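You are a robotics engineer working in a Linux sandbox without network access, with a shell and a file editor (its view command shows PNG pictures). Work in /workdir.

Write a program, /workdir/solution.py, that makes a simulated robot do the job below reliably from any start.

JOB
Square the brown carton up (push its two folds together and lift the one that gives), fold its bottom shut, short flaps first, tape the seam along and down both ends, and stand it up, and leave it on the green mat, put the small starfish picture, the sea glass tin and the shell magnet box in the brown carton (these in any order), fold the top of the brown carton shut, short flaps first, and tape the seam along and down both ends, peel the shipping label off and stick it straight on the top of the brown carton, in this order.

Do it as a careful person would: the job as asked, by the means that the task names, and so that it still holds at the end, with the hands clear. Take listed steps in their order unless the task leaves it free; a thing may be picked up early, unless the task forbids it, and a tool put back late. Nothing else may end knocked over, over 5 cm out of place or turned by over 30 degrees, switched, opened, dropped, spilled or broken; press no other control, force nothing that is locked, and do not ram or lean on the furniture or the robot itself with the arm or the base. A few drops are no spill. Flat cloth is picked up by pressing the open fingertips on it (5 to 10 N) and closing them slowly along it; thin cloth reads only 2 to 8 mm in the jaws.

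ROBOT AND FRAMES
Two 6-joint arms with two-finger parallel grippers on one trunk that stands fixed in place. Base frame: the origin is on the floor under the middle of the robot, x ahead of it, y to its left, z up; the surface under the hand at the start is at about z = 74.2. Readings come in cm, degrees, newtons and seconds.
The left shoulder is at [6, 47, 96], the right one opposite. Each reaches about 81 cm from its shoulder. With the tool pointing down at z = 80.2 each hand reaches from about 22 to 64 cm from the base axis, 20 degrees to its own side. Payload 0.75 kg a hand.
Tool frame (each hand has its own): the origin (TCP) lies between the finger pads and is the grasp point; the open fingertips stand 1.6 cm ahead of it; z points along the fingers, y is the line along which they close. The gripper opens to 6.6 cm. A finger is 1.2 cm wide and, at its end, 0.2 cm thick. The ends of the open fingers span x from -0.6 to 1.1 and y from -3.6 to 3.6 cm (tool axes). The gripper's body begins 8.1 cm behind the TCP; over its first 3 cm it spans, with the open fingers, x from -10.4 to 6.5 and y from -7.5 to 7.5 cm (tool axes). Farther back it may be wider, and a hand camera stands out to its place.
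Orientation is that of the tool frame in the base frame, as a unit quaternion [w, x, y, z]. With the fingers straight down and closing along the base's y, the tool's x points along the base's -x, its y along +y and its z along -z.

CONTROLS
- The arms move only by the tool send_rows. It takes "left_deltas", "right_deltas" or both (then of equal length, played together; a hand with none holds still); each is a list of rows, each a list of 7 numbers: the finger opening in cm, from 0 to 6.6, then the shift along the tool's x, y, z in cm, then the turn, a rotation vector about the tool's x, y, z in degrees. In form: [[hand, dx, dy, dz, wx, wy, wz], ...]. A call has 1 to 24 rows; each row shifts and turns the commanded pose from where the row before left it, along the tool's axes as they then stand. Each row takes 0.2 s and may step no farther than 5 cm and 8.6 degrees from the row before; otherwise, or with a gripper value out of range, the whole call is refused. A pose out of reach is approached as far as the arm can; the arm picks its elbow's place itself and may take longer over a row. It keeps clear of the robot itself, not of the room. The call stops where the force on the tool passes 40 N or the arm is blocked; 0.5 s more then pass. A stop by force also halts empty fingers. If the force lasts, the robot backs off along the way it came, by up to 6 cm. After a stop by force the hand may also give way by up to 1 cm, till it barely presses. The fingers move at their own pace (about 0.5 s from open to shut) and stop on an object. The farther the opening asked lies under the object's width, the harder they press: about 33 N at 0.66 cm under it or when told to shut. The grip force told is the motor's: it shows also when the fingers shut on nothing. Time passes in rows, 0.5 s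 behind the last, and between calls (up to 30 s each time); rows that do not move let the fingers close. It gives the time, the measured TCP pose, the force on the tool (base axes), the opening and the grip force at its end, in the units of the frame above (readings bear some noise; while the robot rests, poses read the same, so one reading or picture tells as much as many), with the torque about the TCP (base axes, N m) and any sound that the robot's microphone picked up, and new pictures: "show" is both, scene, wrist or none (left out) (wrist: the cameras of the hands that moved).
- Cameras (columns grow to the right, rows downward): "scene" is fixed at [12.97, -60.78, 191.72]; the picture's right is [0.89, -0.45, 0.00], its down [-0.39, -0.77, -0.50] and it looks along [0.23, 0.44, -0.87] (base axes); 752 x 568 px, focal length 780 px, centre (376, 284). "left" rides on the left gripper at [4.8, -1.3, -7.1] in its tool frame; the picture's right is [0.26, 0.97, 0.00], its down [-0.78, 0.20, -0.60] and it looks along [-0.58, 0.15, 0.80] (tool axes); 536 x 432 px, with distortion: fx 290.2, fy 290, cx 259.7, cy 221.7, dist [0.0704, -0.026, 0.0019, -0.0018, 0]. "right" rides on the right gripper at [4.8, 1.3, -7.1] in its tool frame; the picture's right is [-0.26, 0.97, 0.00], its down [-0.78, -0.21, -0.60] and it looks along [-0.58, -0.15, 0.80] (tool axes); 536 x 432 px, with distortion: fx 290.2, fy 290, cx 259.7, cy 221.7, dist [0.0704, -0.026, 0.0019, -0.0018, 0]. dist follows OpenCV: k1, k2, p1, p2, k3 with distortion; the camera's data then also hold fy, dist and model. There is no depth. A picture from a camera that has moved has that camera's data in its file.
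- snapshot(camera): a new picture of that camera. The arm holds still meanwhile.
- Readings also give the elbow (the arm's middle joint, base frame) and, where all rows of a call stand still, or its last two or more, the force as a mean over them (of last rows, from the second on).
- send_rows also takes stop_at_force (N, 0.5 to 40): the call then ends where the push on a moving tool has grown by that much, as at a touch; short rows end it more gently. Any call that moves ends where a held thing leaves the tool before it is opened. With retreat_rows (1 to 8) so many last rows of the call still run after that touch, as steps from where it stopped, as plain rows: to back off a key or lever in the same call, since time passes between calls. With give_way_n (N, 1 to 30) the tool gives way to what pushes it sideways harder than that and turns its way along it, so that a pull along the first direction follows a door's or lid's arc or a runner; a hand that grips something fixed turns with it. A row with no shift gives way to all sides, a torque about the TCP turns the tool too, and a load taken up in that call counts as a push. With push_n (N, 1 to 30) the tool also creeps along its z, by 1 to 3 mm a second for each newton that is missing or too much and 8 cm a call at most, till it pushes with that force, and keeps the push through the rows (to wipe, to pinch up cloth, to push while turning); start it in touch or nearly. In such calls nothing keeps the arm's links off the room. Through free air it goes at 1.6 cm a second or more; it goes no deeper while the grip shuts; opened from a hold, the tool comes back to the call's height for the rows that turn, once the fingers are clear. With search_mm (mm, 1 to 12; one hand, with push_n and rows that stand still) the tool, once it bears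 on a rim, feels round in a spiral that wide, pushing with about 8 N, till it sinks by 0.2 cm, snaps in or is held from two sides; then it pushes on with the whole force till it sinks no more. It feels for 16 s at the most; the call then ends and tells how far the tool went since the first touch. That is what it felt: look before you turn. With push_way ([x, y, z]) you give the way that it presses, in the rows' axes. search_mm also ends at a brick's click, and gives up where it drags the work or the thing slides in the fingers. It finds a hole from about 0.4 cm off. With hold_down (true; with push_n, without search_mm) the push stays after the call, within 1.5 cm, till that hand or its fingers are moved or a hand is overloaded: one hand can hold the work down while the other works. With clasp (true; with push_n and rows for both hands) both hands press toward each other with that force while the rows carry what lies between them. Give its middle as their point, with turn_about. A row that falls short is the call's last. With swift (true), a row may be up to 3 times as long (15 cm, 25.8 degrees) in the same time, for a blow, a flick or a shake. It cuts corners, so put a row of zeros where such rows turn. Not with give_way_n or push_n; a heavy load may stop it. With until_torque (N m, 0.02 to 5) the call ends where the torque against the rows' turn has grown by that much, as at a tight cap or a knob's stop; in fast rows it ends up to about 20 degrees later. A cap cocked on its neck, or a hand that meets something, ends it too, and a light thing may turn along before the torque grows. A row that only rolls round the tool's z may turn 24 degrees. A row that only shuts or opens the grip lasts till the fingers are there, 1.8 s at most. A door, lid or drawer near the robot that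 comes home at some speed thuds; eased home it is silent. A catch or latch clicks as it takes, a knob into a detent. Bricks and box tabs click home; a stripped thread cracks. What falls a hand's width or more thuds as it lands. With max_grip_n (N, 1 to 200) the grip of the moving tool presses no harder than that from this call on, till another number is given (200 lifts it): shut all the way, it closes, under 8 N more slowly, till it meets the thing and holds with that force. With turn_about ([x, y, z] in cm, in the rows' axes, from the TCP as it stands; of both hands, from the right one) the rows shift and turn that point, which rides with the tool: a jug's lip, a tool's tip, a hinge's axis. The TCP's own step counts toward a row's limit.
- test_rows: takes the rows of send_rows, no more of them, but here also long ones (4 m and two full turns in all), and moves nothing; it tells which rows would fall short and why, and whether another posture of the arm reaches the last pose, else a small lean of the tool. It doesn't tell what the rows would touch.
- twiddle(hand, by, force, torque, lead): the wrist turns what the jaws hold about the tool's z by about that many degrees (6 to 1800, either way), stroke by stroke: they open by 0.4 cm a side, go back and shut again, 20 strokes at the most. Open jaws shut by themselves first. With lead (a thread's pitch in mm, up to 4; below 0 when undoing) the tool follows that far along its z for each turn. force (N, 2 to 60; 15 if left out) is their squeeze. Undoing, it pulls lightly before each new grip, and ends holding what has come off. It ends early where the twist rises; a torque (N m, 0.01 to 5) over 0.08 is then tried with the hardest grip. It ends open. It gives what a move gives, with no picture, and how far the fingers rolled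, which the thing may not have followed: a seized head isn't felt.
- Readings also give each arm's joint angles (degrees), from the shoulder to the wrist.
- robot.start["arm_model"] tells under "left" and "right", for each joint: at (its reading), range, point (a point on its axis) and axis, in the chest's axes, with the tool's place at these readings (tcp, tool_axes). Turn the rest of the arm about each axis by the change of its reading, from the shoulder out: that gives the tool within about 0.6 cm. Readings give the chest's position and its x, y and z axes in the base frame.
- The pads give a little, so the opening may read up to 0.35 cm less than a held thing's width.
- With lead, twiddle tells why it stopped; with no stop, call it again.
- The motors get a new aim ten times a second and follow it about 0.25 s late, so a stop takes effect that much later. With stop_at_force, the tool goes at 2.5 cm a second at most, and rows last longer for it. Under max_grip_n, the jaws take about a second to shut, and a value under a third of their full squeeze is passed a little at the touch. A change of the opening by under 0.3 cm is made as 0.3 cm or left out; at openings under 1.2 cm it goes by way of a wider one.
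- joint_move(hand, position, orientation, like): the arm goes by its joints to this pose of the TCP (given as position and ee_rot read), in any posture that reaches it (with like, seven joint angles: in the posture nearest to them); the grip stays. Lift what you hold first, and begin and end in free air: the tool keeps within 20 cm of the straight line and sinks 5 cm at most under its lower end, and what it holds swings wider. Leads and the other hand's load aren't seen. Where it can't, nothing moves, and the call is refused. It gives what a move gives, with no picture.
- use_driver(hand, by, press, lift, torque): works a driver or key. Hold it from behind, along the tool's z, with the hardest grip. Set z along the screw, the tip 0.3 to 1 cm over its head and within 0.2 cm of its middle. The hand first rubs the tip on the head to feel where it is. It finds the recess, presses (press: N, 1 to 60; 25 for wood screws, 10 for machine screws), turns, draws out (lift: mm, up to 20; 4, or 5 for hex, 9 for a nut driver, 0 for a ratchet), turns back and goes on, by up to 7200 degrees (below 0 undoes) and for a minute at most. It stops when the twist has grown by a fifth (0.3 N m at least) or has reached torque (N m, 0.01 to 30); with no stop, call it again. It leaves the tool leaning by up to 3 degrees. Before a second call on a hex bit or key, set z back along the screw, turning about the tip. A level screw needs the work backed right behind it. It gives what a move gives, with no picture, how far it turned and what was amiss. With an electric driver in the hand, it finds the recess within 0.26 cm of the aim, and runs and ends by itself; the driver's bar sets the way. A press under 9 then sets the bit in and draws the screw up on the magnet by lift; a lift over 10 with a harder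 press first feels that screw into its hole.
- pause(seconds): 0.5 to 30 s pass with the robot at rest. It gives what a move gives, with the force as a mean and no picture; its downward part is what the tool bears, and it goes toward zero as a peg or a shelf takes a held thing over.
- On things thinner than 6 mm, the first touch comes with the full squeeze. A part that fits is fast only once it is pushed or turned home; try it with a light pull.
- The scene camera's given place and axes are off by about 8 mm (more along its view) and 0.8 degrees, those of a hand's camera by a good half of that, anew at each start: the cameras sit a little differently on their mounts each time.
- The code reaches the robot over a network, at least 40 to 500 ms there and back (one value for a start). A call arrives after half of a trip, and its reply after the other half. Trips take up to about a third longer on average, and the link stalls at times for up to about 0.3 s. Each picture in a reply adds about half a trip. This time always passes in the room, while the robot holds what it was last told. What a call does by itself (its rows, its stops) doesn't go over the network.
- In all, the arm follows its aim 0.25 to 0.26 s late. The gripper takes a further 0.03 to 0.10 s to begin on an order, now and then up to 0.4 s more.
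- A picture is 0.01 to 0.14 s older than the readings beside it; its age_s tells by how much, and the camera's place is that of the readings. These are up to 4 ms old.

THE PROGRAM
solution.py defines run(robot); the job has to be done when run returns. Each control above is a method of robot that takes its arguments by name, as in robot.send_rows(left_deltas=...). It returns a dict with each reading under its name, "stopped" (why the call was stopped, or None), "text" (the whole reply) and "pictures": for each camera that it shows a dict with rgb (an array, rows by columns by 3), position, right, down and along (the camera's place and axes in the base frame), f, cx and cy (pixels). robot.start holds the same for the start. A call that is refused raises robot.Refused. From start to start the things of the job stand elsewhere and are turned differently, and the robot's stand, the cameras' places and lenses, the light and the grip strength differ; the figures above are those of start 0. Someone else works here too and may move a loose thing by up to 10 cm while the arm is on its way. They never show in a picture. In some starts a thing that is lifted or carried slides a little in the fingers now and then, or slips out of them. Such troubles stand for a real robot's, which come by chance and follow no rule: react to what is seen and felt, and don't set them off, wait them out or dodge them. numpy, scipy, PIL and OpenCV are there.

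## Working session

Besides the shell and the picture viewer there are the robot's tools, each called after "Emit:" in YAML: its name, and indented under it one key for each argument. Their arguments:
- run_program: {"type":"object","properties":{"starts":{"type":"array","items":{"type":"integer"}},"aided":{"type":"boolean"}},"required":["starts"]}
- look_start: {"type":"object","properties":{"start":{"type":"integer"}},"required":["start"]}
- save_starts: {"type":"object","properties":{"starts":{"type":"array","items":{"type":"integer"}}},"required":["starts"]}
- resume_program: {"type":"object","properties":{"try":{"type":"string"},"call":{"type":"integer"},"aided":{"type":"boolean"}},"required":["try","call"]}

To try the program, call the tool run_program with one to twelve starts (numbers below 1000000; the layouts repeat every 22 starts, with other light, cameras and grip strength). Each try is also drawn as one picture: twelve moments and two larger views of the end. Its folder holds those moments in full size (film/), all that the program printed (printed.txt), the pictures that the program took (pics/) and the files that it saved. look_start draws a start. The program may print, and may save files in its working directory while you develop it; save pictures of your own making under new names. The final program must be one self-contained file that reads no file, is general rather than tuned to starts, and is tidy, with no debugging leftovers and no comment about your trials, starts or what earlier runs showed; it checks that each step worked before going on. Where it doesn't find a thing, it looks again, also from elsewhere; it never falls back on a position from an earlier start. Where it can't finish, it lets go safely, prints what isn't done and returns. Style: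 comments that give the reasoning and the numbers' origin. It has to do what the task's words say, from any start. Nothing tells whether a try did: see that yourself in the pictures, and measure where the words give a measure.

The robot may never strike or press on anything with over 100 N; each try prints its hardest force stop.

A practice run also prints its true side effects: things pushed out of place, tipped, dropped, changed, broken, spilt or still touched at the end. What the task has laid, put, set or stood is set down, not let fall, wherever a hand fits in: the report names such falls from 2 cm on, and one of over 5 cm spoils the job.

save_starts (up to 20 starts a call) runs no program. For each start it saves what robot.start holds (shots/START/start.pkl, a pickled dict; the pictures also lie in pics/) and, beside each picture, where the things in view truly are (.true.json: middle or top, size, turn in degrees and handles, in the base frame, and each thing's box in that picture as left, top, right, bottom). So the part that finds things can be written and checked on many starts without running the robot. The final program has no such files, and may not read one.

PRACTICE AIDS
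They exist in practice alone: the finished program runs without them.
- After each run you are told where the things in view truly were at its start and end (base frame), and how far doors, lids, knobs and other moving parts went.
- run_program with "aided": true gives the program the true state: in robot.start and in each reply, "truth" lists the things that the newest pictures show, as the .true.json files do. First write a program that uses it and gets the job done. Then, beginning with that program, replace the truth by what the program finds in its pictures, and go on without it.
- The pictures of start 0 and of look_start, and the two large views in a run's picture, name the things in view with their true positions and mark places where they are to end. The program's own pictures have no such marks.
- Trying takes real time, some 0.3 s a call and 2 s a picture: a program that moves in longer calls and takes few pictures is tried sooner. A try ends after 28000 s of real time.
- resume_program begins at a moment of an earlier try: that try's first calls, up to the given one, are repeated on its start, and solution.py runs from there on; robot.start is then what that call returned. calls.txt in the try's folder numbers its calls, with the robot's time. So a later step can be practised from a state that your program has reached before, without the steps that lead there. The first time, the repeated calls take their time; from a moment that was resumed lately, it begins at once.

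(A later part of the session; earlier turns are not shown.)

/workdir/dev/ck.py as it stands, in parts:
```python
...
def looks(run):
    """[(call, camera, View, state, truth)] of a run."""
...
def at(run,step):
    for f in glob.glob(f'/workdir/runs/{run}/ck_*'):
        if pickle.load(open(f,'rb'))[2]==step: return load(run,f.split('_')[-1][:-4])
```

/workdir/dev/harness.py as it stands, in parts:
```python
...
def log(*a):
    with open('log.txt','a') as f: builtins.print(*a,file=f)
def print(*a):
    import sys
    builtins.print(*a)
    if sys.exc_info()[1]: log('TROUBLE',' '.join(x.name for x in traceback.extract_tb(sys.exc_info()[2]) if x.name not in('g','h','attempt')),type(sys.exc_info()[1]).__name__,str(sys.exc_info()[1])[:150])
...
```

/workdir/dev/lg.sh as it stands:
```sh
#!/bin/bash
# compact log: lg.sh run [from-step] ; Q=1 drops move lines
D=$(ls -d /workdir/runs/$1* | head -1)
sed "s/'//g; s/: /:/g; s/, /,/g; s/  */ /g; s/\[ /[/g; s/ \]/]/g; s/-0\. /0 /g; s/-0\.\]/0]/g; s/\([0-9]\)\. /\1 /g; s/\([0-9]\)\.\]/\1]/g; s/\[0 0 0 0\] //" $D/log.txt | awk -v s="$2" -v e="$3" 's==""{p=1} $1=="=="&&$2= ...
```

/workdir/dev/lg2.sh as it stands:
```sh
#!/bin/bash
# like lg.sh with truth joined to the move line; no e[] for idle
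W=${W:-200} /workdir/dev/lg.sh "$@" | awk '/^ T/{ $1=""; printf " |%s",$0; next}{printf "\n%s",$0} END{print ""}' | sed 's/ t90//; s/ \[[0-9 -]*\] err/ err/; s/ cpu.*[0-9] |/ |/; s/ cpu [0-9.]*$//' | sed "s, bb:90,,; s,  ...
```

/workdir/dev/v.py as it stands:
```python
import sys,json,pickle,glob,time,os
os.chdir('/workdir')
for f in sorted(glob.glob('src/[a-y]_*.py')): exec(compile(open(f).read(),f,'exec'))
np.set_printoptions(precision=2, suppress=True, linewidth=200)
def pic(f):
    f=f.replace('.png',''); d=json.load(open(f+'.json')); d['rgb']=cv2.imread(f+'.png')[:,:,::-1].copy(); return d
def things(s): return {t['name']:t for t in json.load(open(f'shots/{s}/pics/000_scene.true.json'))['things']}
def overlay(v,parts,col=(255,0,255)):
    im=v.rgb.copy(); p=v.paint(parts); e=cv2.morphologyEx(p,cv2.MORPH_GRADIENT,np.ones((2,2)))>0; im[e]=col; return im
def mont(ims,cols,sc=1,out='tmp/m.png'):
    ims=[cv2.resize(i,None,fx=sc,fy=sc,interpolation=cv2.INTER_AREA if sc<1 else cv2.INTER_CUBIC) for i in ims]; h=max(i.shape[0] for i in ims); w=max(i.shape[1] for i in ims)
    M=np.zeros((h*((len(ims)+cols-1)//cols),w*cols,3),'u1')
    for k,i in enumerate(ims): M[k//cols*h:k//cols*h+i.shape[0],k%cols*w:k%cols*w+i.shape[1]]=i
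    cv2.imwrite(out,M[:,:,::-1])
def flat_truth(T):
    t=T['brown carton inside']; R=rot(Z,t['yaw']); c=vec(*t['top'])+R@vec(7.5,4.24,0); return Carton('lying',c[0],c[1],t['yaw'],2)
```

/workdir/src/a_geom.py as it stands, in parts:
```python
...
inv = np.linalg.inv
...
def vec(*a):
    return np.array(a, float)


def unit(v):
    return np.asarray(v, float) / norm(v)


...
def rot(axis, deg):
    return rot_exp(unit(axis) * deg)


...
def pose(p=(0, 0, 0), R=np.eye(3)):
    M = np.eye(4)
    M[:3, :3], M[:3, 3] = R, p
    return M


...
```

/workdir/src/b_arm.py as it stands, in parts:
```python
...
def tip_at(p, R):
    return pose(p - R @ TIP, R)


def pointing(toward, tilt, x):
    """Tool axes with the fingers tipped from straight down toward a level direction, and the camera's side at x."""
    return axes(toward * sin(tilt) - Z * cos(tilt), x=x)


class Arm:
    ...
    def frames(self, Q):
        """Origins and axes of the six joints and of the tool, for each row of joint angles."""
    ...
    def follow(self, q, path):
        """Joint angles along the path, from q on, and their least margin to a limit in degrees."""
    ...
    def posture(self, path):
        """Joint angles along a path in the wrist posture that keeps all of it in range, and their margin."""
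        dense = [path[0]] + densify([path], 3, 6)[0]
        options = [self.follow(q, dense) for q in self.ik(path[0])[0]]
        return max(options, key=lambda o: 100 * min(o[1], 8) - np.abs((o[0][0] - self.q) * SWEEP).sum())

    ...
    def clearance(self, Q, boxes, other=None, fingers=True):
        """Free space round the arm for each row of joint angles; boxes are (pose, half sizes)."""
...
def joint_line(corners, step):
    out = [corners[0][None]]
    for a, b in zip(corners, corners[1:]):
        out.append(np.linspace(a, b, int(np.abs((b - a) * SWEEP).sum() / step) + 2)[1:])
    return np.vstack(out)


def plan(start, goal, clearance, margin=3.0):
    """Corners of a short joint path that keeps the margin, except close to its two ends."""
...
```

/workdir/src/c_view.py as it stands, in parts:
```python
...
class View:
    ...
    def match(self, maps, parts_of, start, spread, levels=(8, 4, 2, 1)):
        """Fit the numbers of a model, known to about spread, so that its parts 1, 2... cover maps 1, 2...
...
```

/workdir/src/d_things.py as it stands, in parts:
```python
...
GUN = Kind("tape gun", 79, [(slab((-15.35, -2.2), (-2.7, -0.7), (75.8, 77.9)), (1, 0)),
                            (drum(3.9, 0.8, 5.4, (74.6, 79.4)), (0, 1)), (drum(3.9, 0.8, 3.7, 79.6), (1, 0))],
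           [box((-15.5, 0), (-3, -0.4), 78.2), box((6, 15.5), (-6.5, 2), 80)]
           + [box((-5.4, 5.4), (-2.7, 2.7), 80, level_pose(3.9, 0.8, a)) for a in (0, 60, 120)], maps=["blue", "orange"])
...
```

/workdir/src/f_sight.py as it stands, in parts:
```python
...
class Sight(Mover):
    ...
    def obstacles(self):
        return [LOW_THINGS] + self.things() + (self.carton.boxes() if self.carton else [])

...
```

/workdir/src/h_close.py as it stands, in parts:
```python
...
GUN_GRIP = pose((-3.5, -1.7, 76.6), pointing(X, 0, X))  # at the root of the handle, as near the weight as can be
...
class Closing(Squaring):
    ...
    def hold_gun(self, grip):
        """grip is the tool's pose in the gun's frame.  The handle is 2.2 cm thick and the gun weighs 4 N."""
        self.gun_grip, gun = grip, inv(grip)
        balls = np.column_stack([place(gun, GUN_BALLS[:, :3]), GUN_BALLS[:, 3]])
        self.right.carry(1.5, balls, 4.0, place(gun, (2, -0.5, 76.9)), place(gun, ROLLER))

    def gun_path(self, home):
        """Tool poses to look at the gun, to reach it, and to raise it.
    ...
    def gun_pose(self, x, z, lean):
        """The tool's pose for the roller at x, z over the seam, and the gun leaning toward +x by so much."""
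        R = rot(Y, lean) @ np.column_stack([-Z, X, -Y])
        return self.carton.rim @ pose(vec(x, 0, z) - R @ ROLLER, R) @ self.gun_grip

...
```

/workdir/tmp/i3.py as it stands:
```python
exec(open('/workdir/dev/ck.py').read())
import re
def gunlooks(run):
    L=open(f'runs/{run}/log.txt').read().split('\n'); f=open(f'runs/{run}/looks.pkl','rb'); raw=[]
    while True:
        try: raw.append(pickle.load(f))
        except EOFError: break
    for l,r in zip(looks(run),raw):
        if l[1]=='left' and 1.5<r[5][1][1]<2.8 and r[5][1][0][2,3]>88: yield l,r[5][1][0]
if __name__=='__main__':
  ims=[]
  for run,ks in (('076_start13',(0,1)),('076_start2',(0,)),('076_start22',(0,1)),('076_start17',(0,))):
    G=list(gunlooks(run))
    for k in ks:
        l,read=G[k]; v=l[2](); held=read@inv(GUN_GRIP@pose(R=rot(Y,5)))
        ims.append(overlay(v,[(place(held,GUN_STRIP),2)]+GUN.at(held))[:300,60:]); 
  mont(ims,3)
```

View /workdir/tmp/m.png

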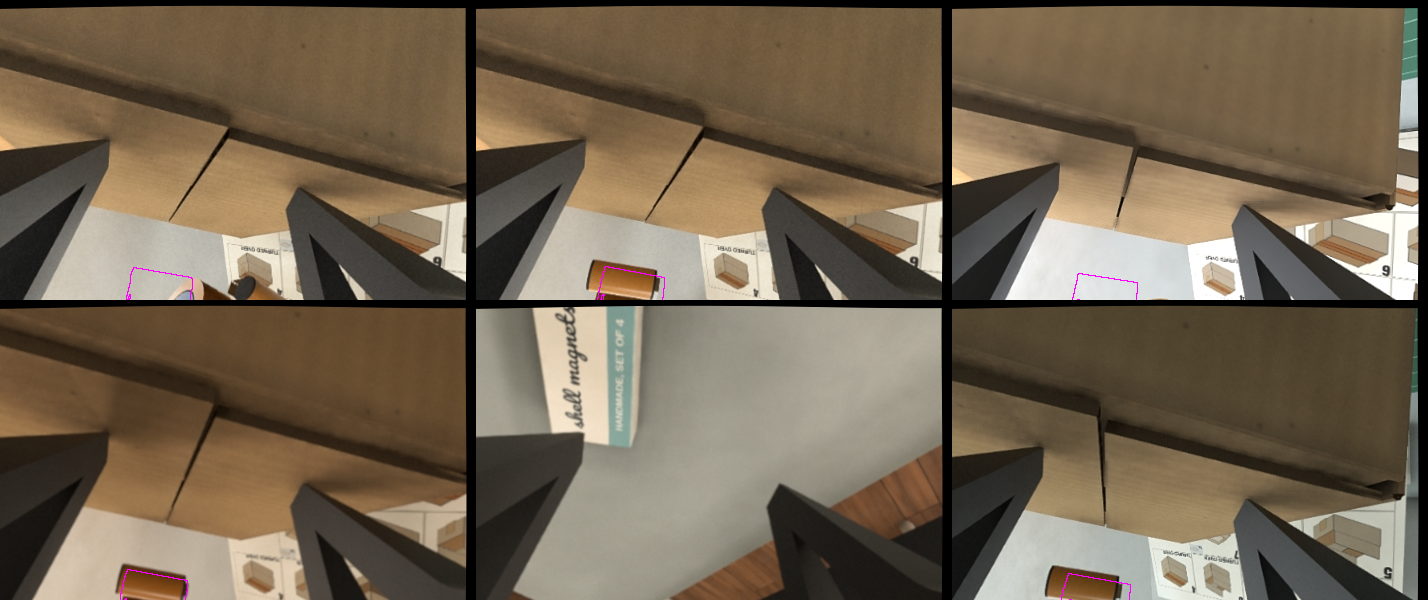

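```bash
cd /workdir && sed -i 's/\[:300,60:\]/[230:,100:400]/; s/mont(ims,3)/mont(ims,3,1.7)/; s/1.5<r\[5\]\[1\]\[1\]<2.8 and r\[5\]\[1\]\[0\]\[2,3\]>88/1.5<r[5][1][1]<2.8 and r[5][1][0][2,3]>88 and r[5][1][0][1,3]>-35 and r[5][0][1]>6/' tmp/i3.py && python3 tmp/i3.py
```

```text
(no output)
```

View /workdir/tmp/m.png

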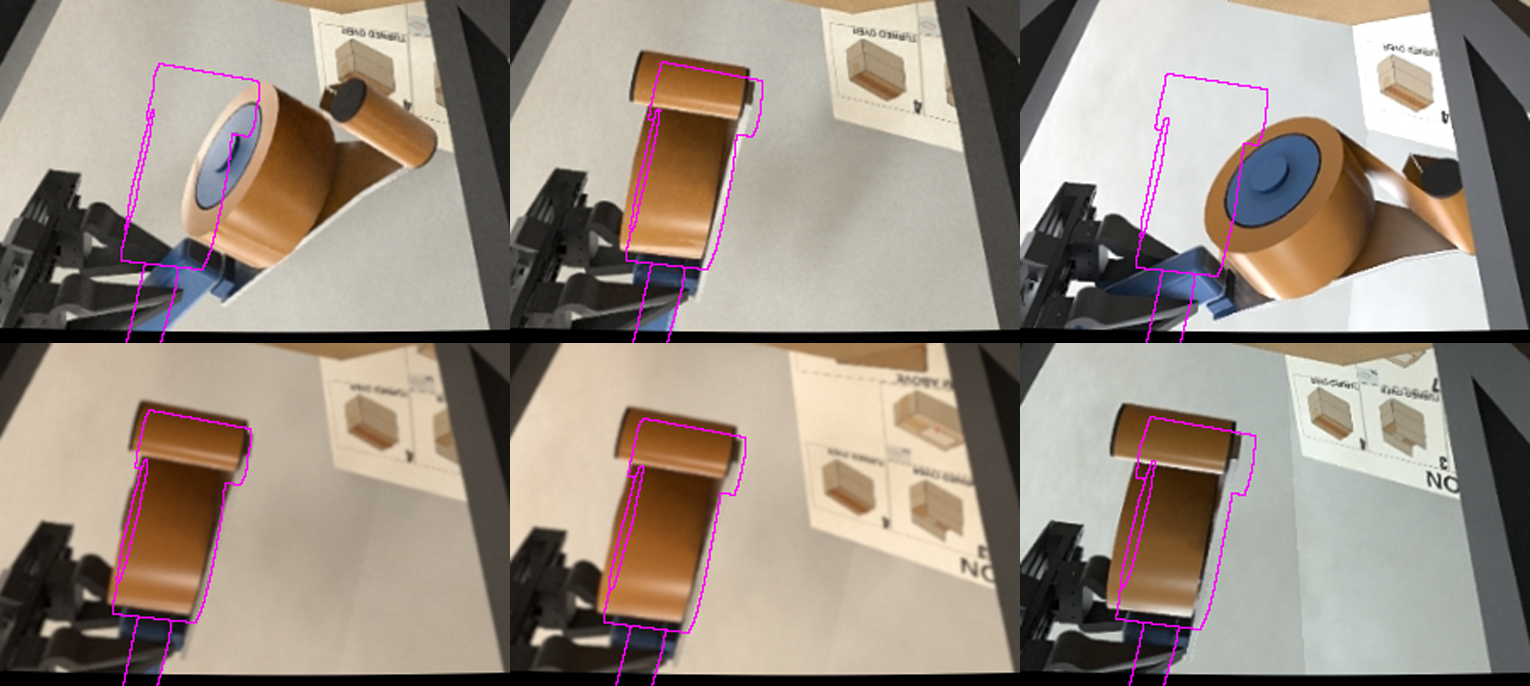

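```bash
cd /workdir && for a in "2 793" "13 866" "19 893" "25 884" "14 746" "17 300"; do set -- $a; echo "#### $1"; W=200 dev/lg2.sh 076_start$1 | grep -B7 -A3 "^$2 STOP" | cut -c1-150; done
```

```text
#### 2
786 !! heard:rip
786 r[31 3.3 78.7] e[0 -0.2 -0.4] F[1 3 -7] g2.2 | bt:90 ft:90 lt:90 rt:90 C[45.9,-2.1,79.2] y-49 G[0.4 -0.2 0.3] tw-2,1
787 r[27.5 7.6 79.1] e[0.1 0 -0.4] F[0 3 -6] g2.2 | bt:90 ft:90 lt:90 rt:90 C[45.9,-2.1,79.2] y-49 G[0.5 -0.2 0.3] tw-2,1
788 !! heard:snap
788 r[26 9.5 79.7] e[0.2 0 -0.4] F[0 5 -6] g2.2 | bt:90 ft:90 lt:90 rt:90 C[45.9,-2.1,79.2] y-49 G[0.5 -0.1 0.2] tw-1,-1
789 l[43.9 -3.4 85] e[-0.4 -0.1 -0.2] F[0 0 -2] g0
790 l[43 3.3 90.8] e[0 -0.1 -0.1] F[4 -3 0] g0 r[29.2 5.9 90.8] e[0.1 0.1 -0.2] F[1 4 -5] g2.2 | bt:90 ft:90 lt:90 rt:90 C[45.9,-2.1,79.2] y-49 G[0.5 
793 STOP stopped in row 5 (right hand):the arm was blocked; the commanded pose is now the measured one
800 r[68.4 -38.4 76.3] e[0.2 0.2 0.1] F[4 0 -4] g2.2 | bt:90 ft:90 lt:90 rt:90 C[45.9,-2.1,79.2] y-49 G[1.2 0.2 0.1] tw1,-0
801 r[50.7 -39.8 75.1] e[0 0.1 0] F[2 1 -2] g5 | bt:90 ft:90 lt:90 rt:90 C[45.9,-2.1,79.2] y-49
802 r[50.2 -41.2 81.5] e[-0.2 0.2 -0.4] F[-1 0 -2] g5
#### 13
858 r[30.7 0.7 78.6] e[0.1 -0.4 -0.7] F[-4 0 -1] g2.2 | bt:90 ft:90 lt:90 rt:90 C[45.0,-2.5,79.2] y-47 G[0.1 -0.2 -0.9] tw-2,2
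859 r[30 1.8 78.5] e[0 -0.1 -0.6] F[0 4 -7] g2.2 | bt:90 ft:90 lt:90 rt:90 C[45.0,-2.5,79.2] y-47 G[0.1 -0.1 -0.8] tw-2,2
860 r[26.1 5.8 79] e[0 -0.1 -0.5] F[0 3 -5] g2.2 | bt:90 ft:90 lt:90 rt:90 C[45.0,-2.5,79.2] y-47 G[0.2 -0.1 -0.9] tw-2,1
861 !! heard:snap
861 r[24.6 7.6 79.5] e[0.1 -0.1 -0.6] F[0 3 -6] g2.2 | bt:90 ft:90 lt:90 rt:90 C[45.0,-2.5,79.2] y-47 G[0.1 -0.1 -1.0] tw-1,-0
862 l[43 -4.1 84.8] e[-0.4 0.1 -0.3] F[0 1 -2] g0 | bt:90 ft:90 lt:90 rt:90 C[44.9,-2.4,79.2] y-47 G[0.2 0.1 -1.0] tw-1,-1
863 l[41.8 2.6 90.9] e[0 0.1 0] F[3 -3 -1] g0 r[28 4.1 90.6] e[0.1 0.1 -0.4] F[2 4 -4] g2.2 | bt:90 ft:90 lt:90 rt:90 C[44.9,-2.4,79.2] y-47 G[0.2 -0.
866 STOP stopped in row 7 (right hand):the arm was blocked; the commanded pose is now the measured one
872 r[70.1 -42.8 77.7] e[0.7 -0.3 1.4] F[-1 -2 11] g2.2 | bt:90 ft:90 lt:90 rt:90 C[44.9,-2.4,79.2] y-47 G[0.7 0.2 -0.9] tw-0,-0
873 r[51.8 -39.7 74.7] e[0.3 0.2 0.6] F[-1 -1 1] g5 | bt:90 ft:90 lt:90 rt:90 C[44.9,-2.4,79.2] y-47
874 r[51.1 -41.1 80.7] e[0 0.2 -0.3] F[1 1 -2] g5
#### 19
885 r[31.4 0.7 78.8] e[0.1 -0.6 -0.5] F[-4 -1 -1] g2.2 | bt:90 ft:90 lt:90 rt:90 C[45.5,-2.4,79.2] y-46 G[-0.4 -0.1 -0.3] tw-1,3
886 r[30.5 1.8 78.6] e[-0.1 -0.2 -0.6] F[0 4 -6] g2.2 | bt:90 ft:90 lt:90 rt:90 C[45.5,-2.4,79.2] y-46 G[-0.2 -0.2 -0.3] tw-1,2
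887 r[26.8 5.6 78.8] e[0.1 -0.4 -0.7] F[-1 4 -7] g2.2 | bt:90 ft:90 lt:90 rt:90 C[45.5,-2.4,79.2] y-46 G[-0.3 -0.1 -0.4] tw-1,1
888 !! heard:snap
888 r[25 7.5 79.4] e[0 -0.3 -0.7] F[0 4 -7] g2.2 | bt:90 ft:90 lt:90 rt:90 C[45.5,-2.4,79.2] y-46 G[-0.2 -0.0 -0.5] tw-0,1
889 l[43.7 -3.9 84.8] e[-0.3 -0.1 -0.4] F[0 1 -2] g0 | bt:90 ft:90 lt:90 rt:90 C[45.4,-2.2,79.2] y-46 G[-0.2 -0.0 -0.5] tw-0,1
890 l[42.2 2.5 91] e[0 -0.4 0] F[3 -2 -1] g0 r[28.5 4.2 90.2] e[0 -0.1 -0.8] F[2 4 -5] g2.2 | bt:90 ft:90 lt:90 rt:90 C[45.4,-2.2,79.2] y-46 G[-0.2 -0
893 STOP stopped in row 13 (right hand):the arm was blocked; the commanded pose is now the measured one
898 r[61 -41.2 78.1] e[1.1 0.7 1.9] F[3 1 4] g2.2 | bt:90 ft:90 lt:90 rt:90 C[45.4,-2.2,79.2] y-46 G[-1.2 0.1 -1.1] tw-1,-2
899 r[42.2 -42.4 75.3] e[0.7 0.6 0.9] F[1 0 1] g5 | bt:90 ft:90 lt:90 rt:90 C[45.4,-2.2,79.2] y-46
900 r[41.5 -43.9 81.4] e[0.2 0.5 0.1] F[0 1 -2] g5
#### 25
879 !! heard:snap,rip
879 r[48.7 -14.8 83.4] e[-0.2 0.2 -0.3] F[2 -4 -5] g2.2 | bt:90 ft:90 lt:90 rt:90 C[45.0,-0.7,79.2] y-46 G[0.5 0.2 -0.4] tw2,1
880 r[48.6 -14.9 84.4] e[-0.2 0.2 0] F[4 -2 -6] g2.2 | bt:90 ft:90 lt:90 rt:90 C[45.0,-0.7,79.2] y-46 G[0.5 0.3 -0.5] tw2,1
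881 r[48.2 -14.2 85.7] e[-0.5 0.7 0.1] F[4 -1 -7] g2.2 | bt:90 ft:90 lt:90 rt:90 C[45.0,-0.7,79.2] y-46 G[0.5 0.2 -0.4] tw2,1
882 !! heard:rip
882 r[48 -13.9 85.6] e[0.2 0.2 0] F[6 -1 -3] g2.2 | bt:90 ft:90 lt:90 rt:90 C[45.0,-0.7,79.2] y-46 G[0.4 0.2 -0.4] tw2,1
883 r[48.1 -13.9 85.3] e[1 -0.6 0] F[8 -4 4] g2.2 | bt:90 ft:90 lt:90 rt:90 C[45.0,-0.7,79.2] y-46 G[0.4 0.0 -0.4] tw1,1
884 STOP stopped in row 22 (right hand):the arm was blocked; the commanded pose is now the measured one
884 r[45.8 -10.8 86.3] e[4.7 -3.6 1] F[2 -2 -1] g2.5 | bt:90 ft:90 lt:90 rt:90 C[45.0,-0.7,79.2] y-46 G[0.3 0.8 -0.6] tw13,-3
TROUBLE close_end _tape tape_up tape_seam roll go play Shortfall the arm was stopped:stopped in row 22 (right hand):the arm was blocked; the commanded
887 l[34.3 -0.2 84.5] e[-0.1 0.1 0] F[0 -1 4] g6.6 | bt:90 ft:90 lt:90 rt:90 C[45.0,-0.7,79.2] y-46 G[0.3 0.9 -0.6] tw13,-3
#### 14
740 r[49.1 -16.1 83.4] e[-0.3 0.1 -0.3] F[3 -3 -6] g2.2 | bt:90 ft:90 lt:90 rt:90 C[46.0,-1.9,79.2] y-46 G[0.4 0.3 -0.4] tw3,0
741 r[49.2 -16.2 84.1] e[-0.2 0.1 -0.3] F[6 -2 -7] g2.2 | bt:90 ft:90 lt:90 rt:90 C[46.0,-1.9,79.2] y-46 G[0.5 0.3 -0.3] tw3,1
742 r[48.6 -15.6 85.8] e[-0.7 0.5 -0.1] F[2 -1 -8] g2.2 | bt:90 ft:90 lt:90 rt:90 C[46.0,-1.9,79.2] y-46 G[0.3 0.2 -0.4] tw3,1
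743 !! heard:rip
743 r[48.5 -15.3 85.6] e[0 -0.1 0] F[6 -2 -3] g2.2 | bt:90 ft:90 lt:90 rt:90 C[46.0,-1.9,79.2] y-46 G[0.4 0.2 -0.4] tw1,1
744 r[48.5 -15.1 85.4] e[0.8 -0.7 0.1] F[8 -4 3] g2.2 | bt:90 ft:90 lt:90 rt:90 C[46.0,-1.9,79.2] y-46 G[0.4 0.2 -0.3] tw1,2
745 r[45.8 -11.2 86.5] e[3.9 -3 1.1] F[12 -11 12] g2.6 | bt:90 ft:90 lt:90 rt:90 C[46.0,-1.9,79.2] y-46 G[0.1 1.0 -0.4] tw16,-2
746 STOP stopped in row 1 (right hand):the arm was blocked; the commanded pose is now the measured one
746 r[46.1 -11.6 86.4] e[5.5 -4.9 1.1] F[1 -2 0] g2.5 | bt:90 ft:90 lt:90 rt:90 C[46.0,-1.9,79.2] y-46 G[0.1 0.9 -0.6] tw15,-2
TROUBLE close_end _tape tape_up tape_seam roll go play Shortfall the arm was stopped:stopped in row 1 (right hand):the arm was blocked; the commanded 
749 l[35.4 -0.7 84.5] e[-0.1 0 0] F[0 -3 0] g6.6 | bt:90 ft:90 lt:90 rt:90 C[45.9,-1.9,79.2] y-46 G[0.2 1.1 -0.6] tw14,-2
#### 17
295 r[49.9 -16.4 93.4] e[-0.4 0.7 0.2] F[4 0 -6] g2.2
296 !! heard:rip
296 r[49.6 -16.2 93] e[0.1 -0.1 -0.1] F[7 -4 -2] g2.2 | bt:-2 ft:5 lw:87 C[35.6,-12.4,86.6] y-48 G[0.5 0.2 0.5] tw2,2
297 r[49.6 -16.2 92.8] e[0.8 -0.9 0] F[8 -4 4] g2.2 | bt:-2 ft:5 lw:87 C[35.6,-12.4,86.6] y-48 G[0.6 0.2 0.5] tw2,3
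298 !! heard:rip
298 r[45 -11.9 90.1] e[1.9 -3.2 -2.6] F[11 -7 -4] g2.9 | bt:-2 ft:5 lw:87 C[35.6,-12.4,86.6] y-48 G[0.1 1.6 0.3] tw22,-4
299 r[44.6 -11.4 89.8] e[2.9 -4.1 -2.9] F[14 -11 -5] g3 | bt:-2 ft:5 lw:87 C[35.5,-12.4,86.6] y-48 G[0.0 1.7 0.3] tw24,-4
300 STOP stopped in row 1 (right hand):the arm was blocked; the commanded pose is now the measured one
300 r[45 -12.1 89.6] e[3.2 -4.8 -3.2] F[2 -3 -4] g2.9 | bt:-2 ft:4 lw:87 C[35.6,-12.4,86.6] y-48 G[0.3 1.7 0.2] tw22,-4
TROUBLE close_end _tape tape_up tape_seam press play Shortfall the arm was stopped:stopped in row 1 (right hand):the arm was blocked; the commanded po
303 l[37.4 -0.7 92] e[0 0.1 0] F[1 -1 2] g6.6 | lw:87 C[35.4,-11.6,86.6] y-45 G[0.8 1.6 0.1] tw16,-5
```

```bash
cd /workdir && for r in runs/076_*; do echo -n "${r#*start}: "; python3 - $r <<'E'
import sys,re
L=open(sys.argv[1]+'/log.txt').read().split('\n')
out=[];on=0;prev=None
for l in L:
    if 'in hand' in l: on=1; seq=[]
    m=re.match(r'(\d+)  r\[(.*?)\] e\[(.*?)\] F\[(.*?)\]',l)
    if on and m:
        p=[float(x) for x in m.group(2).split()]; e=[float(x) for x in m.group(3).split()]; F=[float(x) for x in m.group(4).split()]
        seq.append((p,e,F))
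        if len(seq)>5 and p[1]>-12.5:
            out.append(' '.join('z%.1f e%.1f'%(p[2],(e[0]-e[1])*.707) for p,e,F in seq[-4:-1])); on=0
print(' | '.join(out))
E
done; sed -n '791,795p' runs/076_start2/calls.txt | cut -c1-200; ls runs/076_start2/pics | tail -3
```

```text
13: z93.3 e-0.9 z93.2 e-0.7 z93.1 e-0.4 | z76.9 e0.4 z75.6 e0.1 z81.7 e-0.2 | z86.0 e-0.9 z85.5 e-0.6 z85.3 e0.0
14: z93.4 e-0.7 z93.3 e-0.5 z93.1 e-0.2 | z85.8 e-0.8 z85.6 e0.1 z85.4 e1.1 | z85.9 e-1.0 z85.8 e-0.1 z85.4 e1.1
17: z93.4 e-0.8 z93.0 e0.1 z92.8 e1.2 | z86.9 e-0.0 z86.8 e-0.1 z86.7 e-0.1
19: z74.9 e0.0 z81.3 e-0.2 z92.0 e0.0 | z93.4 e-0.6 z92.8 e-0.4 z92.7 e-0.3 | z85.7 e-0.9 z85.4 e-0.6 z85.2 e0.1 | z85.8 e-0.8 z85.5 e-0.6 z85.3 e0.0
2: z77.2 e0.3 z75.7 e0.1 z82.1 e-0.3 | z93.4 e-0.4 z93.2 e-0.2 z93.1 e0.5 | z76.9 e0.1 z75.5 e0.0 z82.0 e-0.2 | z86.2 e-0.5 z85.9 e0.2 z85.8 e1.1
22: z94.3 e-0.7 z93.3 e-0.6 z92.8 e0.1 | z86.5 e-0.4 z85.8 e-0.4 z85.1 e-0.5
23: z93.2 e-0.7 z93.0 e-0.5 z92.8 e-0.5 | z85.8 e-1.1 z85.4 e-1.0 z85.3 e-0.3
25: z93.7 e-0.8 z93.2 e-0.6 z93.2 e-0.4 | z85.8 e-1.0 z85.7 e-0.3 z85.4 e0.8 | z85.7 e-0.8 z85.6 e0.0 z85.3 e1.1 | z86.0 e-0.7 z85.6 e0.0 z85.6 e1.0
28: z93.4 e-0.4 z93.0 e-0.4 z92.8 e-0.1 | z86.0 e-0.8 z85.5 e-0.7 z85.2 e-0.7
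31: 
32: z94.1 e-0.8 z93.6 e-0.6 z93.5 e-0.6 | z86.4 e-0.6 z86.0 e-0.6 z85.7 e-0.6
8: z93.5 e-0.6 z93.0 e-0.7 z92.7 e0.1
791 1652.2 s send_rows
792 1654.2 s joint_move
793 1655.8 s send_rows
794 1658.7 s send_rows
795 1660.1 s joint_move
952_scene.png
954_scene.json
954_scene.png
```

```bash
cd /workdir && cat > tmp/g2.py <<'E'
exec(open('/workdir/dev/ck.py').read())
for run in ('076_start2','076_start19','076_start28'):
    j=at(run,'fold2'); l=[x for x in looks(run) if x[1]=='scene' and x[3]['carton'].flaps[2]>80 and x[3]['carton'].stance=='on bottom' and GUN not in x[3]['places']][-1]
    j.carton=l[3]['carton']; home=j.places.pop(GUN); r=j.right; L=j.left; j.hold_gun(GUN_GRIP@pose(R=rot(Y,5))); r.grip=L.grip=0
    rim=j.carton.rim; side=rim@tip_at(vec(-6,9,7),pointing(unit((1,-1,0)),45,-Z)); L.q=L.q_read=L.posture([side])[0][0]
    r.q=vec(67,4,115,49,-26,-32); r.q=r.follow(r.q,[j.gun_pose(-16.5,7,10)])[0][0]
    path=j.gun_path(home); down=[P@inv(GUN_GRIP)@j.gun_grip for P in path[:2:-1]]; goal=r.posture(down)[0][0]
    b=j.obstacles(); cl=lambda Q:r.clearance(Q,b,L)
    def show(c):
        print(run,*[np.round(q) for q in c])
        Q=joint_line(c,14); f=r.frames(Q); out=np.array([((f[k][0]-r.shoulder)*f[0][1][:,:,0]).sum(1) for k in (2,4,6)]); bal=f[6][0]+f[6][1]@r.balance
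        print('  torque',np.round(vec(0.091,0.1,0.042)@out+0.04*((bal-r.shoulder)*f[0][1][:,:,0]).sum(1),1),'\n  q5',np.round(Q[:,4]),'\n  cl',np.round(cl(Q),1))
    show(plan(r.q,goal,cl))
    via=r.posture([j.gun_pose(7,6,30)])[0][0]; show(plan(r.q,via,cl)); show(plan(via,goal,cl))
E
python3 tmp/g2.py
```

```text
Traceback (most recent call last):
  File "/workdir/tmp/g2.py", line 3, in <module>
    j=at(run,'fold2'); l=[x for x in looks(run) if x[1]=='scene' and x[3]['carton'].flaps[2]>80 and x[3]['carton'].stance=='on bottom' and GUN not in x[3]['places']][-1]
                                                                     ^^^^^^^^^^^^^^^^^^^^
AttributeError: 'NoneType' object has no attribute 'flaps'
```

```bash
cd /workdir && sed -i "s/if x\[1\]=='scene' and/if x[1]=='scene' and x[3]['carton'] and/" tmp/g2.py && python3 tmp/g2.py
```

```text
076_start2 [ 69.  10. 111.  51. -36. -32.] [129. -16. 100. -51.  28. -17.] [-21.   5.  74. -82. -40.  12.] [ -17.   42.   76. -131.  -98.  -37.]
  torque [ 9.2  9.1  9.   8.8  8.6  8.4  8.1  7.9  7.6  7.2  6.9  6.5  6.1  6.3  6.6  6.8  7.   7.2  7.4  7.6  7.8  7.9  8.1  8.3  8.4  8.5  8.7  8.8  8.9  9.   9.7 10.3 10.7 11.  11.1 11.1 11. ] 
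  q5 [-36. -31. -26. -20. -15.  -9.  -4.   1.   7.  12.  18.  23.  28.  24.  20.  16.  12.   8.   4.   0.  -4.  -8. -12. -16. -20. -24. -28. -32. -36. -40. -49. -57. -65. -73. -82. -90. -98.] 
  cl [ 1.3  3.   7.1  9.3 10.7 12.  12.7 11.8 10.9 10.4 10.1 10.3 11.  12.3 13.5 14.7 14.2 13.2 12.3 11.5 10.8 10.2  9.7  9.4  9.1  9.   9.1  9.2  9.4  9.8 13.4 12.9  9.4  6.   1.1 -0.5 -3.2]
076_start2 [ 69.  10. 111.  51. -36. -32.] [ 68.  -1. 121.  48. -29.  -7.] [ 39.   2. 124.   4. -47.  17.] [ 21.  11. 119. -36. -41.  56.]
  torque [9.2 8.7 8.2 7.8 7.8 7.9 7.9 8.  8.  8.2 8.4 8.6 8.7 8.8] 
  q5 [-36. -34. -32. -29. -33. -36. -40. -43. -47. -45. -44. -43. -42. -41.] 
  cl [1.3 2.9 4.6 6.4 4.2 4.  3.3 4.  6.  6.2 6.7 6.  4.5 3. ]
076_start2 [ 21.  11. 119. -36. -41.  56.] [ 10.  10.  98. -50. -54.  24.] [ -19.   22.   74. -104.  -92.  -29.] [ -17.   42.   76. -131.  -98.  -37.]
  torque [ 8.8  9.1  9.3  9.5  9.5  9.7  9.8  9.8  9.9  9.9 10.  10.  10.  10.6 10.9 11. ] 
  q5 [-41. -45. -48. -51. -54. -59. -64. -68. -73. -78. -83. -88. -92. -94. -96. -98.] 
  cl [ 3.   5.6  7.8  7.5  5.8  5.4  6.6  8.4 10.4 12.  13.2 11.9  9.5  3.7 -1.8 -3.2]
076_start19 [ 67.   7. 115.  42. -33. -25.] [ 26.  -9. 112. 110. 118. 148.] [-16.  -7. 114.  58. 118. 144.] [-22.  33.  94.  46.  95. 134.]
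  torque [8.7 8.6 8.5 8.4 8.2 8.  7.8 7.5 7.2 7.  6.6 6.3 6.  5.6 5.2 5.2 5.1 5.1 5.  5.  5.9 6.8 7.6 8.3 9.  9.5] 
  q5 [-33. -23. -12.  -1.  10.  21.  32.  42.  53.  64.  75.  86.  96. 107. 118. 118. 118. 118. 118. 118. 114. 110. 107. 103.  99.  95.] 
  cl [ 1.3  2.9  4.4  5.2  3.8  3.2  3.6  4.8  6.9  9.5 12.6 14.2 11.2  8.6  6.6  9.7 13.  13.6 10.8  8.   7.4  6.8  6.1  5.4  4.4  1.7]
076_start19 [ 67.   7. 115.  42. -33. -25.] [ 66.  -3. 124.  39. -27.  -0.] [ 37.   2. 124.  -4. -46.  24.] [ 19.  13. 116. -44. -43.  63.]
  torque [8.7 8.3 7.9 7.4 7.5 7.7 7.8 7.9 8.  8.2 8.5 8.7 8.9 9.1] 
  q5 [-33. -31. -29. -27. -30. -34. -38. -42. -46. -46. -45. -44. -44. -43.] 
  cl [1.3 2.9 4.7 6.5 4.2 3.8 3.3 3.7 5.5 5.7 6.4 6.  4.6 3. ]
076_start19 [ 19.  13. 116. -44. -43.  63.] [ 11. -20. 111.  43.  17.  90.] [-17. -28.  83.  80. 112.  93.] [-22.  33.  94.  46.  95. 134.]
  torque [9.1 8.9 8.6 8.3 7.9 7.4 6.9 6.3 5.7 5.5 5.1 4.6 4.1 3.5 2.8 2.1 1.4 3.  4.5 5.9 7.  8.  8.7 9.2 9.5] 
  q5 [-43. -36. -28. -21. -13.  -6.   2.   9.  17.  29.  41.  53.  64.  76.  88. 100. 112. 110. 108. 106. 104. 102.  99.  97.  95.] 
  cl [ 3.   8.4  9.9 10.9 12.6 11.3 10.1  9.4  9.4  8.5  8.1  8.   8.2  8.3  8.2  7.7  6.7  6.4  6.   5.4  4.8  4.2  3.9  3.4  1.7]
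076_start28 [ 67.   5. 116.  43. -34. -25.] [ 96. -35. 129.  41. -26. -31.] [-23.  -2.  87. -80. -31.  14.] [ -18.   34.   92. -125.  -86.  -37.]
  torque [ 8.5  7.8  7.1  6.3  5.4  4.6  3.7  3.9  4.2  4.4  4.7  4.9  5.2  5.4  5.6  5.9  6.1  6.4  6.6  6.9  7.1  7.4  7.7  7.9  8.2  8.9  9.4  9.8 10.1 10.2 10.2 10. ] 
  q5 [-34. -33. -31. -30. -29. -27. -26. -26. -26. -27. -27. -27. -28. -28. -28. -28. -29. -29. -29. -30. -30. -30. -30. -31. -31. -39. -47. -55. -62. -70. -78. -86.] 
  cl [ 1.3  3.6  7.9 12.4 11.1  9.8  8.5  7.6  6.7  6.   5.4  4.9  4.6  4.4  4.3  4.4  4.6  5.   5.6  6.2  7.   7.9  8.9  9.9 11.1 14.2 12.5  9.4  6.7  3.4  2.5 -0.2]
076_start28 [ 67.   5. 116.  43. -34. -25.] [ 66.  -4. 126.  39. -27.  -1.] [ 36.   1. 126.  -4. -47.  24.] [ 17.  12. 117. -45. -44.  63.]
  torque [8.5 8.1 7.6 7.2 7.3 7.4 7.6 7.7 7.7 8.  8.2 8.5 8.7 8.8] 
  q5 [-34. -32. -30. -27. -31. -35. -39. -43. -47. -46. -46. -45. -44. -44.] 
  cl [1.3 2.9 4.6 6.4 4.2 3.8 3.2 3.6 5.4 5.7 6.3 6.  4.5 3. ]
076_start28 [ 17.  12. 117. -45. -44.  63.] [  7.   8. 101. -54. -52.  28.] [ -20.   15.   88. -100.  -82.  -28.] [ -18.   34.   92. -125.  -86.  -37.]
  torque [ 8.8  9.   9.1  9.2  9.2  9.2  9.3  9.3  9.3  9.3  9.3  9.3  9.7 10.  10. ] 
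  q5 [-44. -46. -48. -50. -52. -57. -61. -65. -69. -73. -78. -82. -83. -85. -86.] 
  cl [ 3.   4.9  7.4  7.6  5.4  3.5  3.3  4.8  6.9  9.5 12.  10.5  5.2  1.7 -0.2]
```

```bash
cd /workdir && for a in "13 520" "14 551" "22 478"; do set -- $a; echo "#### $1"; W=200 dev/lg2.sh 076_start$1 | grep -B5 -A2 "^$2 STOP" | cut -c1-130; done; echo; W=200 dev/lg2.sh 076_start23 load fold2 | grep 'carton\|TROU' | cut -c1-120 | head -24; W=200 dev/lg2.sh 076_start8 spread | grep 'carton \[\|TROU\|STOP\|==' | cut -c1-160 | sed -n '1,4p;8,30p'
```

```text
#### 13
 carton [38.3 1.9] turn -85.6 skew 90 err [0.1 -0.2] turn 0.4 skew 2 agree 0.97 misfit 901 | C[45.7,2.9,79.2] y-86
== load call 510 t 1088
 spot starfish picture 0.80 [36.4 29] 47 err [-0.1 -0.1] -1
516 l[37 29 79.1] e[0.3 -0.3 0] F[1 -1 1] g6.6 | bt:-62 ft:-67 lw:88 C[45.7,2.9,79.2] y-86
519 l[36.9 29 76.2] e[0.5 0 1.1] F[-4 4 17] g6.5
520 STOP stopped in row 2 (left hand):the force on the tool passed its limit at 41 N (the readings are from after the stop); the c
TROUBLE load put_in pick_up settle play Trouble the arm was stopped:stopped in row 2 (left hand):the force on the tool passed its 
523 l[37.1 28.9 76.2] e[0.1 0 0] F[-1 0 4] g6.6
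#### 14
535 !! left hand out of reach,approached as far as the arm can:row 3 (row 3:the arm cant take that pose from this posture; short b
 carton [38.0 1.6] turn -85.9 skew 90 err [-0.2 0.7] turn 0.2 skew 2 agree 0.92 misfit 7560 | bt:-66 ft:-65 lw:88 C[45.8,1.7,79.2]
544 l[38.1 1.5 96.4] e[0 -0.1 0.4] F[0 0 -2] g5.2
545 l[37.6 7.6 81.6] e[0.4 0 0.4] F[1 -3 1] g5.2
549 l[37.3 7.9 80.3] e[0 -0.6 1.4] F[-3 -2 15] g5.2
551 STOP stopped in row 2 (left hand):the force on the tool passed its limit at 41 N (the readings are from after the stop); the c
TROUBLE load put_in settle play Trouble the arm was stopped:stopped in row 2 (left hand):the force on the tool passed its limit at
554 l[36.6 5.9 86.4] e[-0.1 0.2 -0.6] F[-4 6 0] g5.2
#### 22
465 l[39.2 -4.9 77] e[0.1 0 0] F[-2 4 1] g6.1
466 l[38.7 1.9 95.6] e[0.1 0.1 -0.3] F[0 0 -2] g6.1
 covered 42
 spot shell magnet box 0.78 [35.6 41.3] -60 err [-0.1 -0.1] -2
476 l[36.2 40.6 79.3] e[0.4 -0.4 0.3] F[1 0 2] g6.6 | bt:-58 ft:-65 lw:88 C[46.0,2.8,79.2] y-86
478 STOP stopped in row 6 (left hand):the force on the tool passed its limit at 46 N (the readings are from after the stop); the c
478 l[36.3 41.2 77.2] e[0.7 -0.1 2.1] F[-1 -1 6] g6.6
TROUBLE load put_in pick_up go play Trouble the arm was stopped:stopped in row 6 (left hand):the force on the tool passed its limi

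 carton [38.2 1.6] turn -87.2 skew 90 err [-0.1 0.2] turn -0.2 skew 3 agree 0.96 misfit 5224
 carton [38.2 1.7] turn -87.2 skew 90 err [-0.1 0.2] turn -0.1 skew 3 agree 0.96 misfit 4694
 carton [38.2 1.7] turn -87.2 skew 90 err [-0.0 0.2] turn -0.2 skew 3 agree 0.96 misfit 5292
 carton [38.2 1.7] turn -87.0 skew 90 err [-0.1 0.2] turn 0.0 skew 3 agree 0.96 misfit 5101
TROUBLE load put_in reach_for_carton Trouble the carton does not stay in its place
 carton [38.2 1.7] turn -87.5 skew 93 err [-0.0 0.2] turn -0.5 skew 5 agree 0.99 misfit 6211 | C[45.8,2.2,79.2] y-87
 carton [38.2 1.7] turn -87.7 skew 93 err [0.0 0.2] turn -0.6 skew 5 agree 0.96 misfit 4457
 carton [38.2 1.7] turn -87.7 skew 93 err [0.0 0.2] turn -0.7 skew 5 agree 0.96 misfit 4336 | bt:-65 ft:-61 lw:87 C[45.8
 carton [38.2 1.7] turn -87.7 skew 93 err [-0.0 0.2] turn -0.7 skew 5 agree 0.97 misfit 4255
 carton [38.2 1.7] turn -87.6 skew 93 err [0.0 0.2] turn -0.6 skew 5 agree 0.96 misfit 4331
 carton [38.3 1.7] turn -87.8 skew 93 err [0.0 0.2] turn -0.8 skew 5 agree 0.96 misfit 4359
TROUBLE load put_in reach_for_carton Trouble the carton does not stay in its place
 carton [38.2 1.7] turn -87.5 skew 93 err [-0.0 0.3] turn -0.4 skew 5 agree 0.99 misfit 2619 | C[45.8,2.2,79.2] y-87
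 carton [38.2 1.7] turn -87.8 skew 93 err [0.0 0.2] turn -0.7 skew 5 agree 0.96 misfit 4292 | bt:-65 ft:-61 lw:87 C[45.8
 carton [38.3 1.7] turn -87.7 skew 93 err [0.0 0.2] turn 0.3 skew 5 agree 0.95 misfit 5139 | bt:-65 ft:-61 lw:87 C[45.8,
 carton [38.2 1.7] turn -87.8 skew 93 err [0.0 0.1] turn 0.2 skew 5 agree 0.95 misfit 5220
== spread call 409 t 884
 carton [37.4 2.2] turn -85.7 skew 90 err [-0.3 0.2] turn -0.0 skew 0 agree 0.99 misfit 1579 | C[45.3,2.6,79.2] y-86
 carton [38.1 1.8] turn -86.1 skew 90 err [-0.1 0.3] turn -0.4 skew 0 agree 0.99 misfit 2453 | C[45.8,2.1,79.2] y-86
== load call 438 t 960
 carton [38.1 1.8] turn -86.0 skew 90 err [-0.1 0.4] turn -0.3 skew 0 agree 0.96 misfit 4229
 carton [38.1 1.8] turn -86.0 skew 90 err [-0.1 0.3] turn -0.4 skew 0 agree 0.96 misfit 4501
 carton [38.1 1.8] turn -86.0 skew 90 err [-0.1 0.3] turn -0.4 skew 0 agree 0.96 misfit 4492
TROUBLE load put_in reach_for_carton Trouble the carton does not stay in its place
 carton [38.1 1.8] turn -86.1 skew 91 err [-0.1 0.3] turn -0.4 skew 1 agree 0.99 misfit 2192 | C[45.8,2.1,79.2] y-86
 carton [38.1 1.8] turn -86.1 skew 91 err [-0.1 0.4] turn -0.5 skew 1 agree 0.96 misfit 3824 | bt:-64 ft:-62 C[45.8,2.1,79.2] y-86
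 carton [38.1 1.8] turn -86.1 skew 91 err [-0.1 0.4] turn -0.4 skew 1 agree 0.96 misfit 4355
 carton [38.1 1.8] turn -86.1 skew 91 err [-0.1 0.3] turn -0.4 skew 1 agree 0.96 misfit 3808
 carton [38.1 1.9] turn -86.2 skew 91 err [0.0 0.4] turn -0.5 skew 1 agree 0.95 misfit 5282 | bt:-64 ft:-62 C[45.7,2.1,79.2] y-86
 carton [38.1 1.9] turn -86.1 skew 91 err [0.0 0.4] turn -0.5 skew 1 agree 0.95 misfit 4737
== fold2 call 599 t 1234
 carton [38.1 1.9] turn -85.8 skew 91 err [-0.0 0.4] turn -0.1 skew 1 agree 0.99 misfit 2079 | bt:-64 ft:-62 C[45.7,2.1,79.2] y-86
TROUBLE close_end fold_shut fold_long_flaps reach_for_carton approach travel Trouble the path is out of the left arms range
 carton [38.4 1.8] turn -86.3 skew 91 err [0.0 0.3] turn -0.6 skew 1 agree 0.91 misfit 13061 | C[46.0,2.2,79.2] y-86
 carton [38.4 1.9] turn -85.9 skew 91 err [-0.0 0.3] turn -0.3 skew 1 agree 0.98 misfit 2281 | bt:-63 ft:-62 lt:82 rt:83 C[46.0,2.2,79.2] y-86
TROUBLE close_end fold_shut fold_long_flaps reach_for_carton approach travel Trouble the path is out of the left arms range
 carton [38.4 1.9] turn -86.3 skew 91 err [-0.0 0.2] turn -0.7 skew 1 agree 0.96 misfit 4733 | C[46.0,2.3,79.2] y-86
 carton [38.4 2.0] turn -85.9 skew 91 err [-0.0 0.3] turn -0.3 skew 1 agree 0.98 misfit 2283 | bt:-63 ft:-62 lt:82 rt:83 C[46.0,2.3,79.2] y-86
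TROUBLE close_end fold_shut fold_long_flaps reach_for_carton approach travel Trouble the path is out of the left arms range
```

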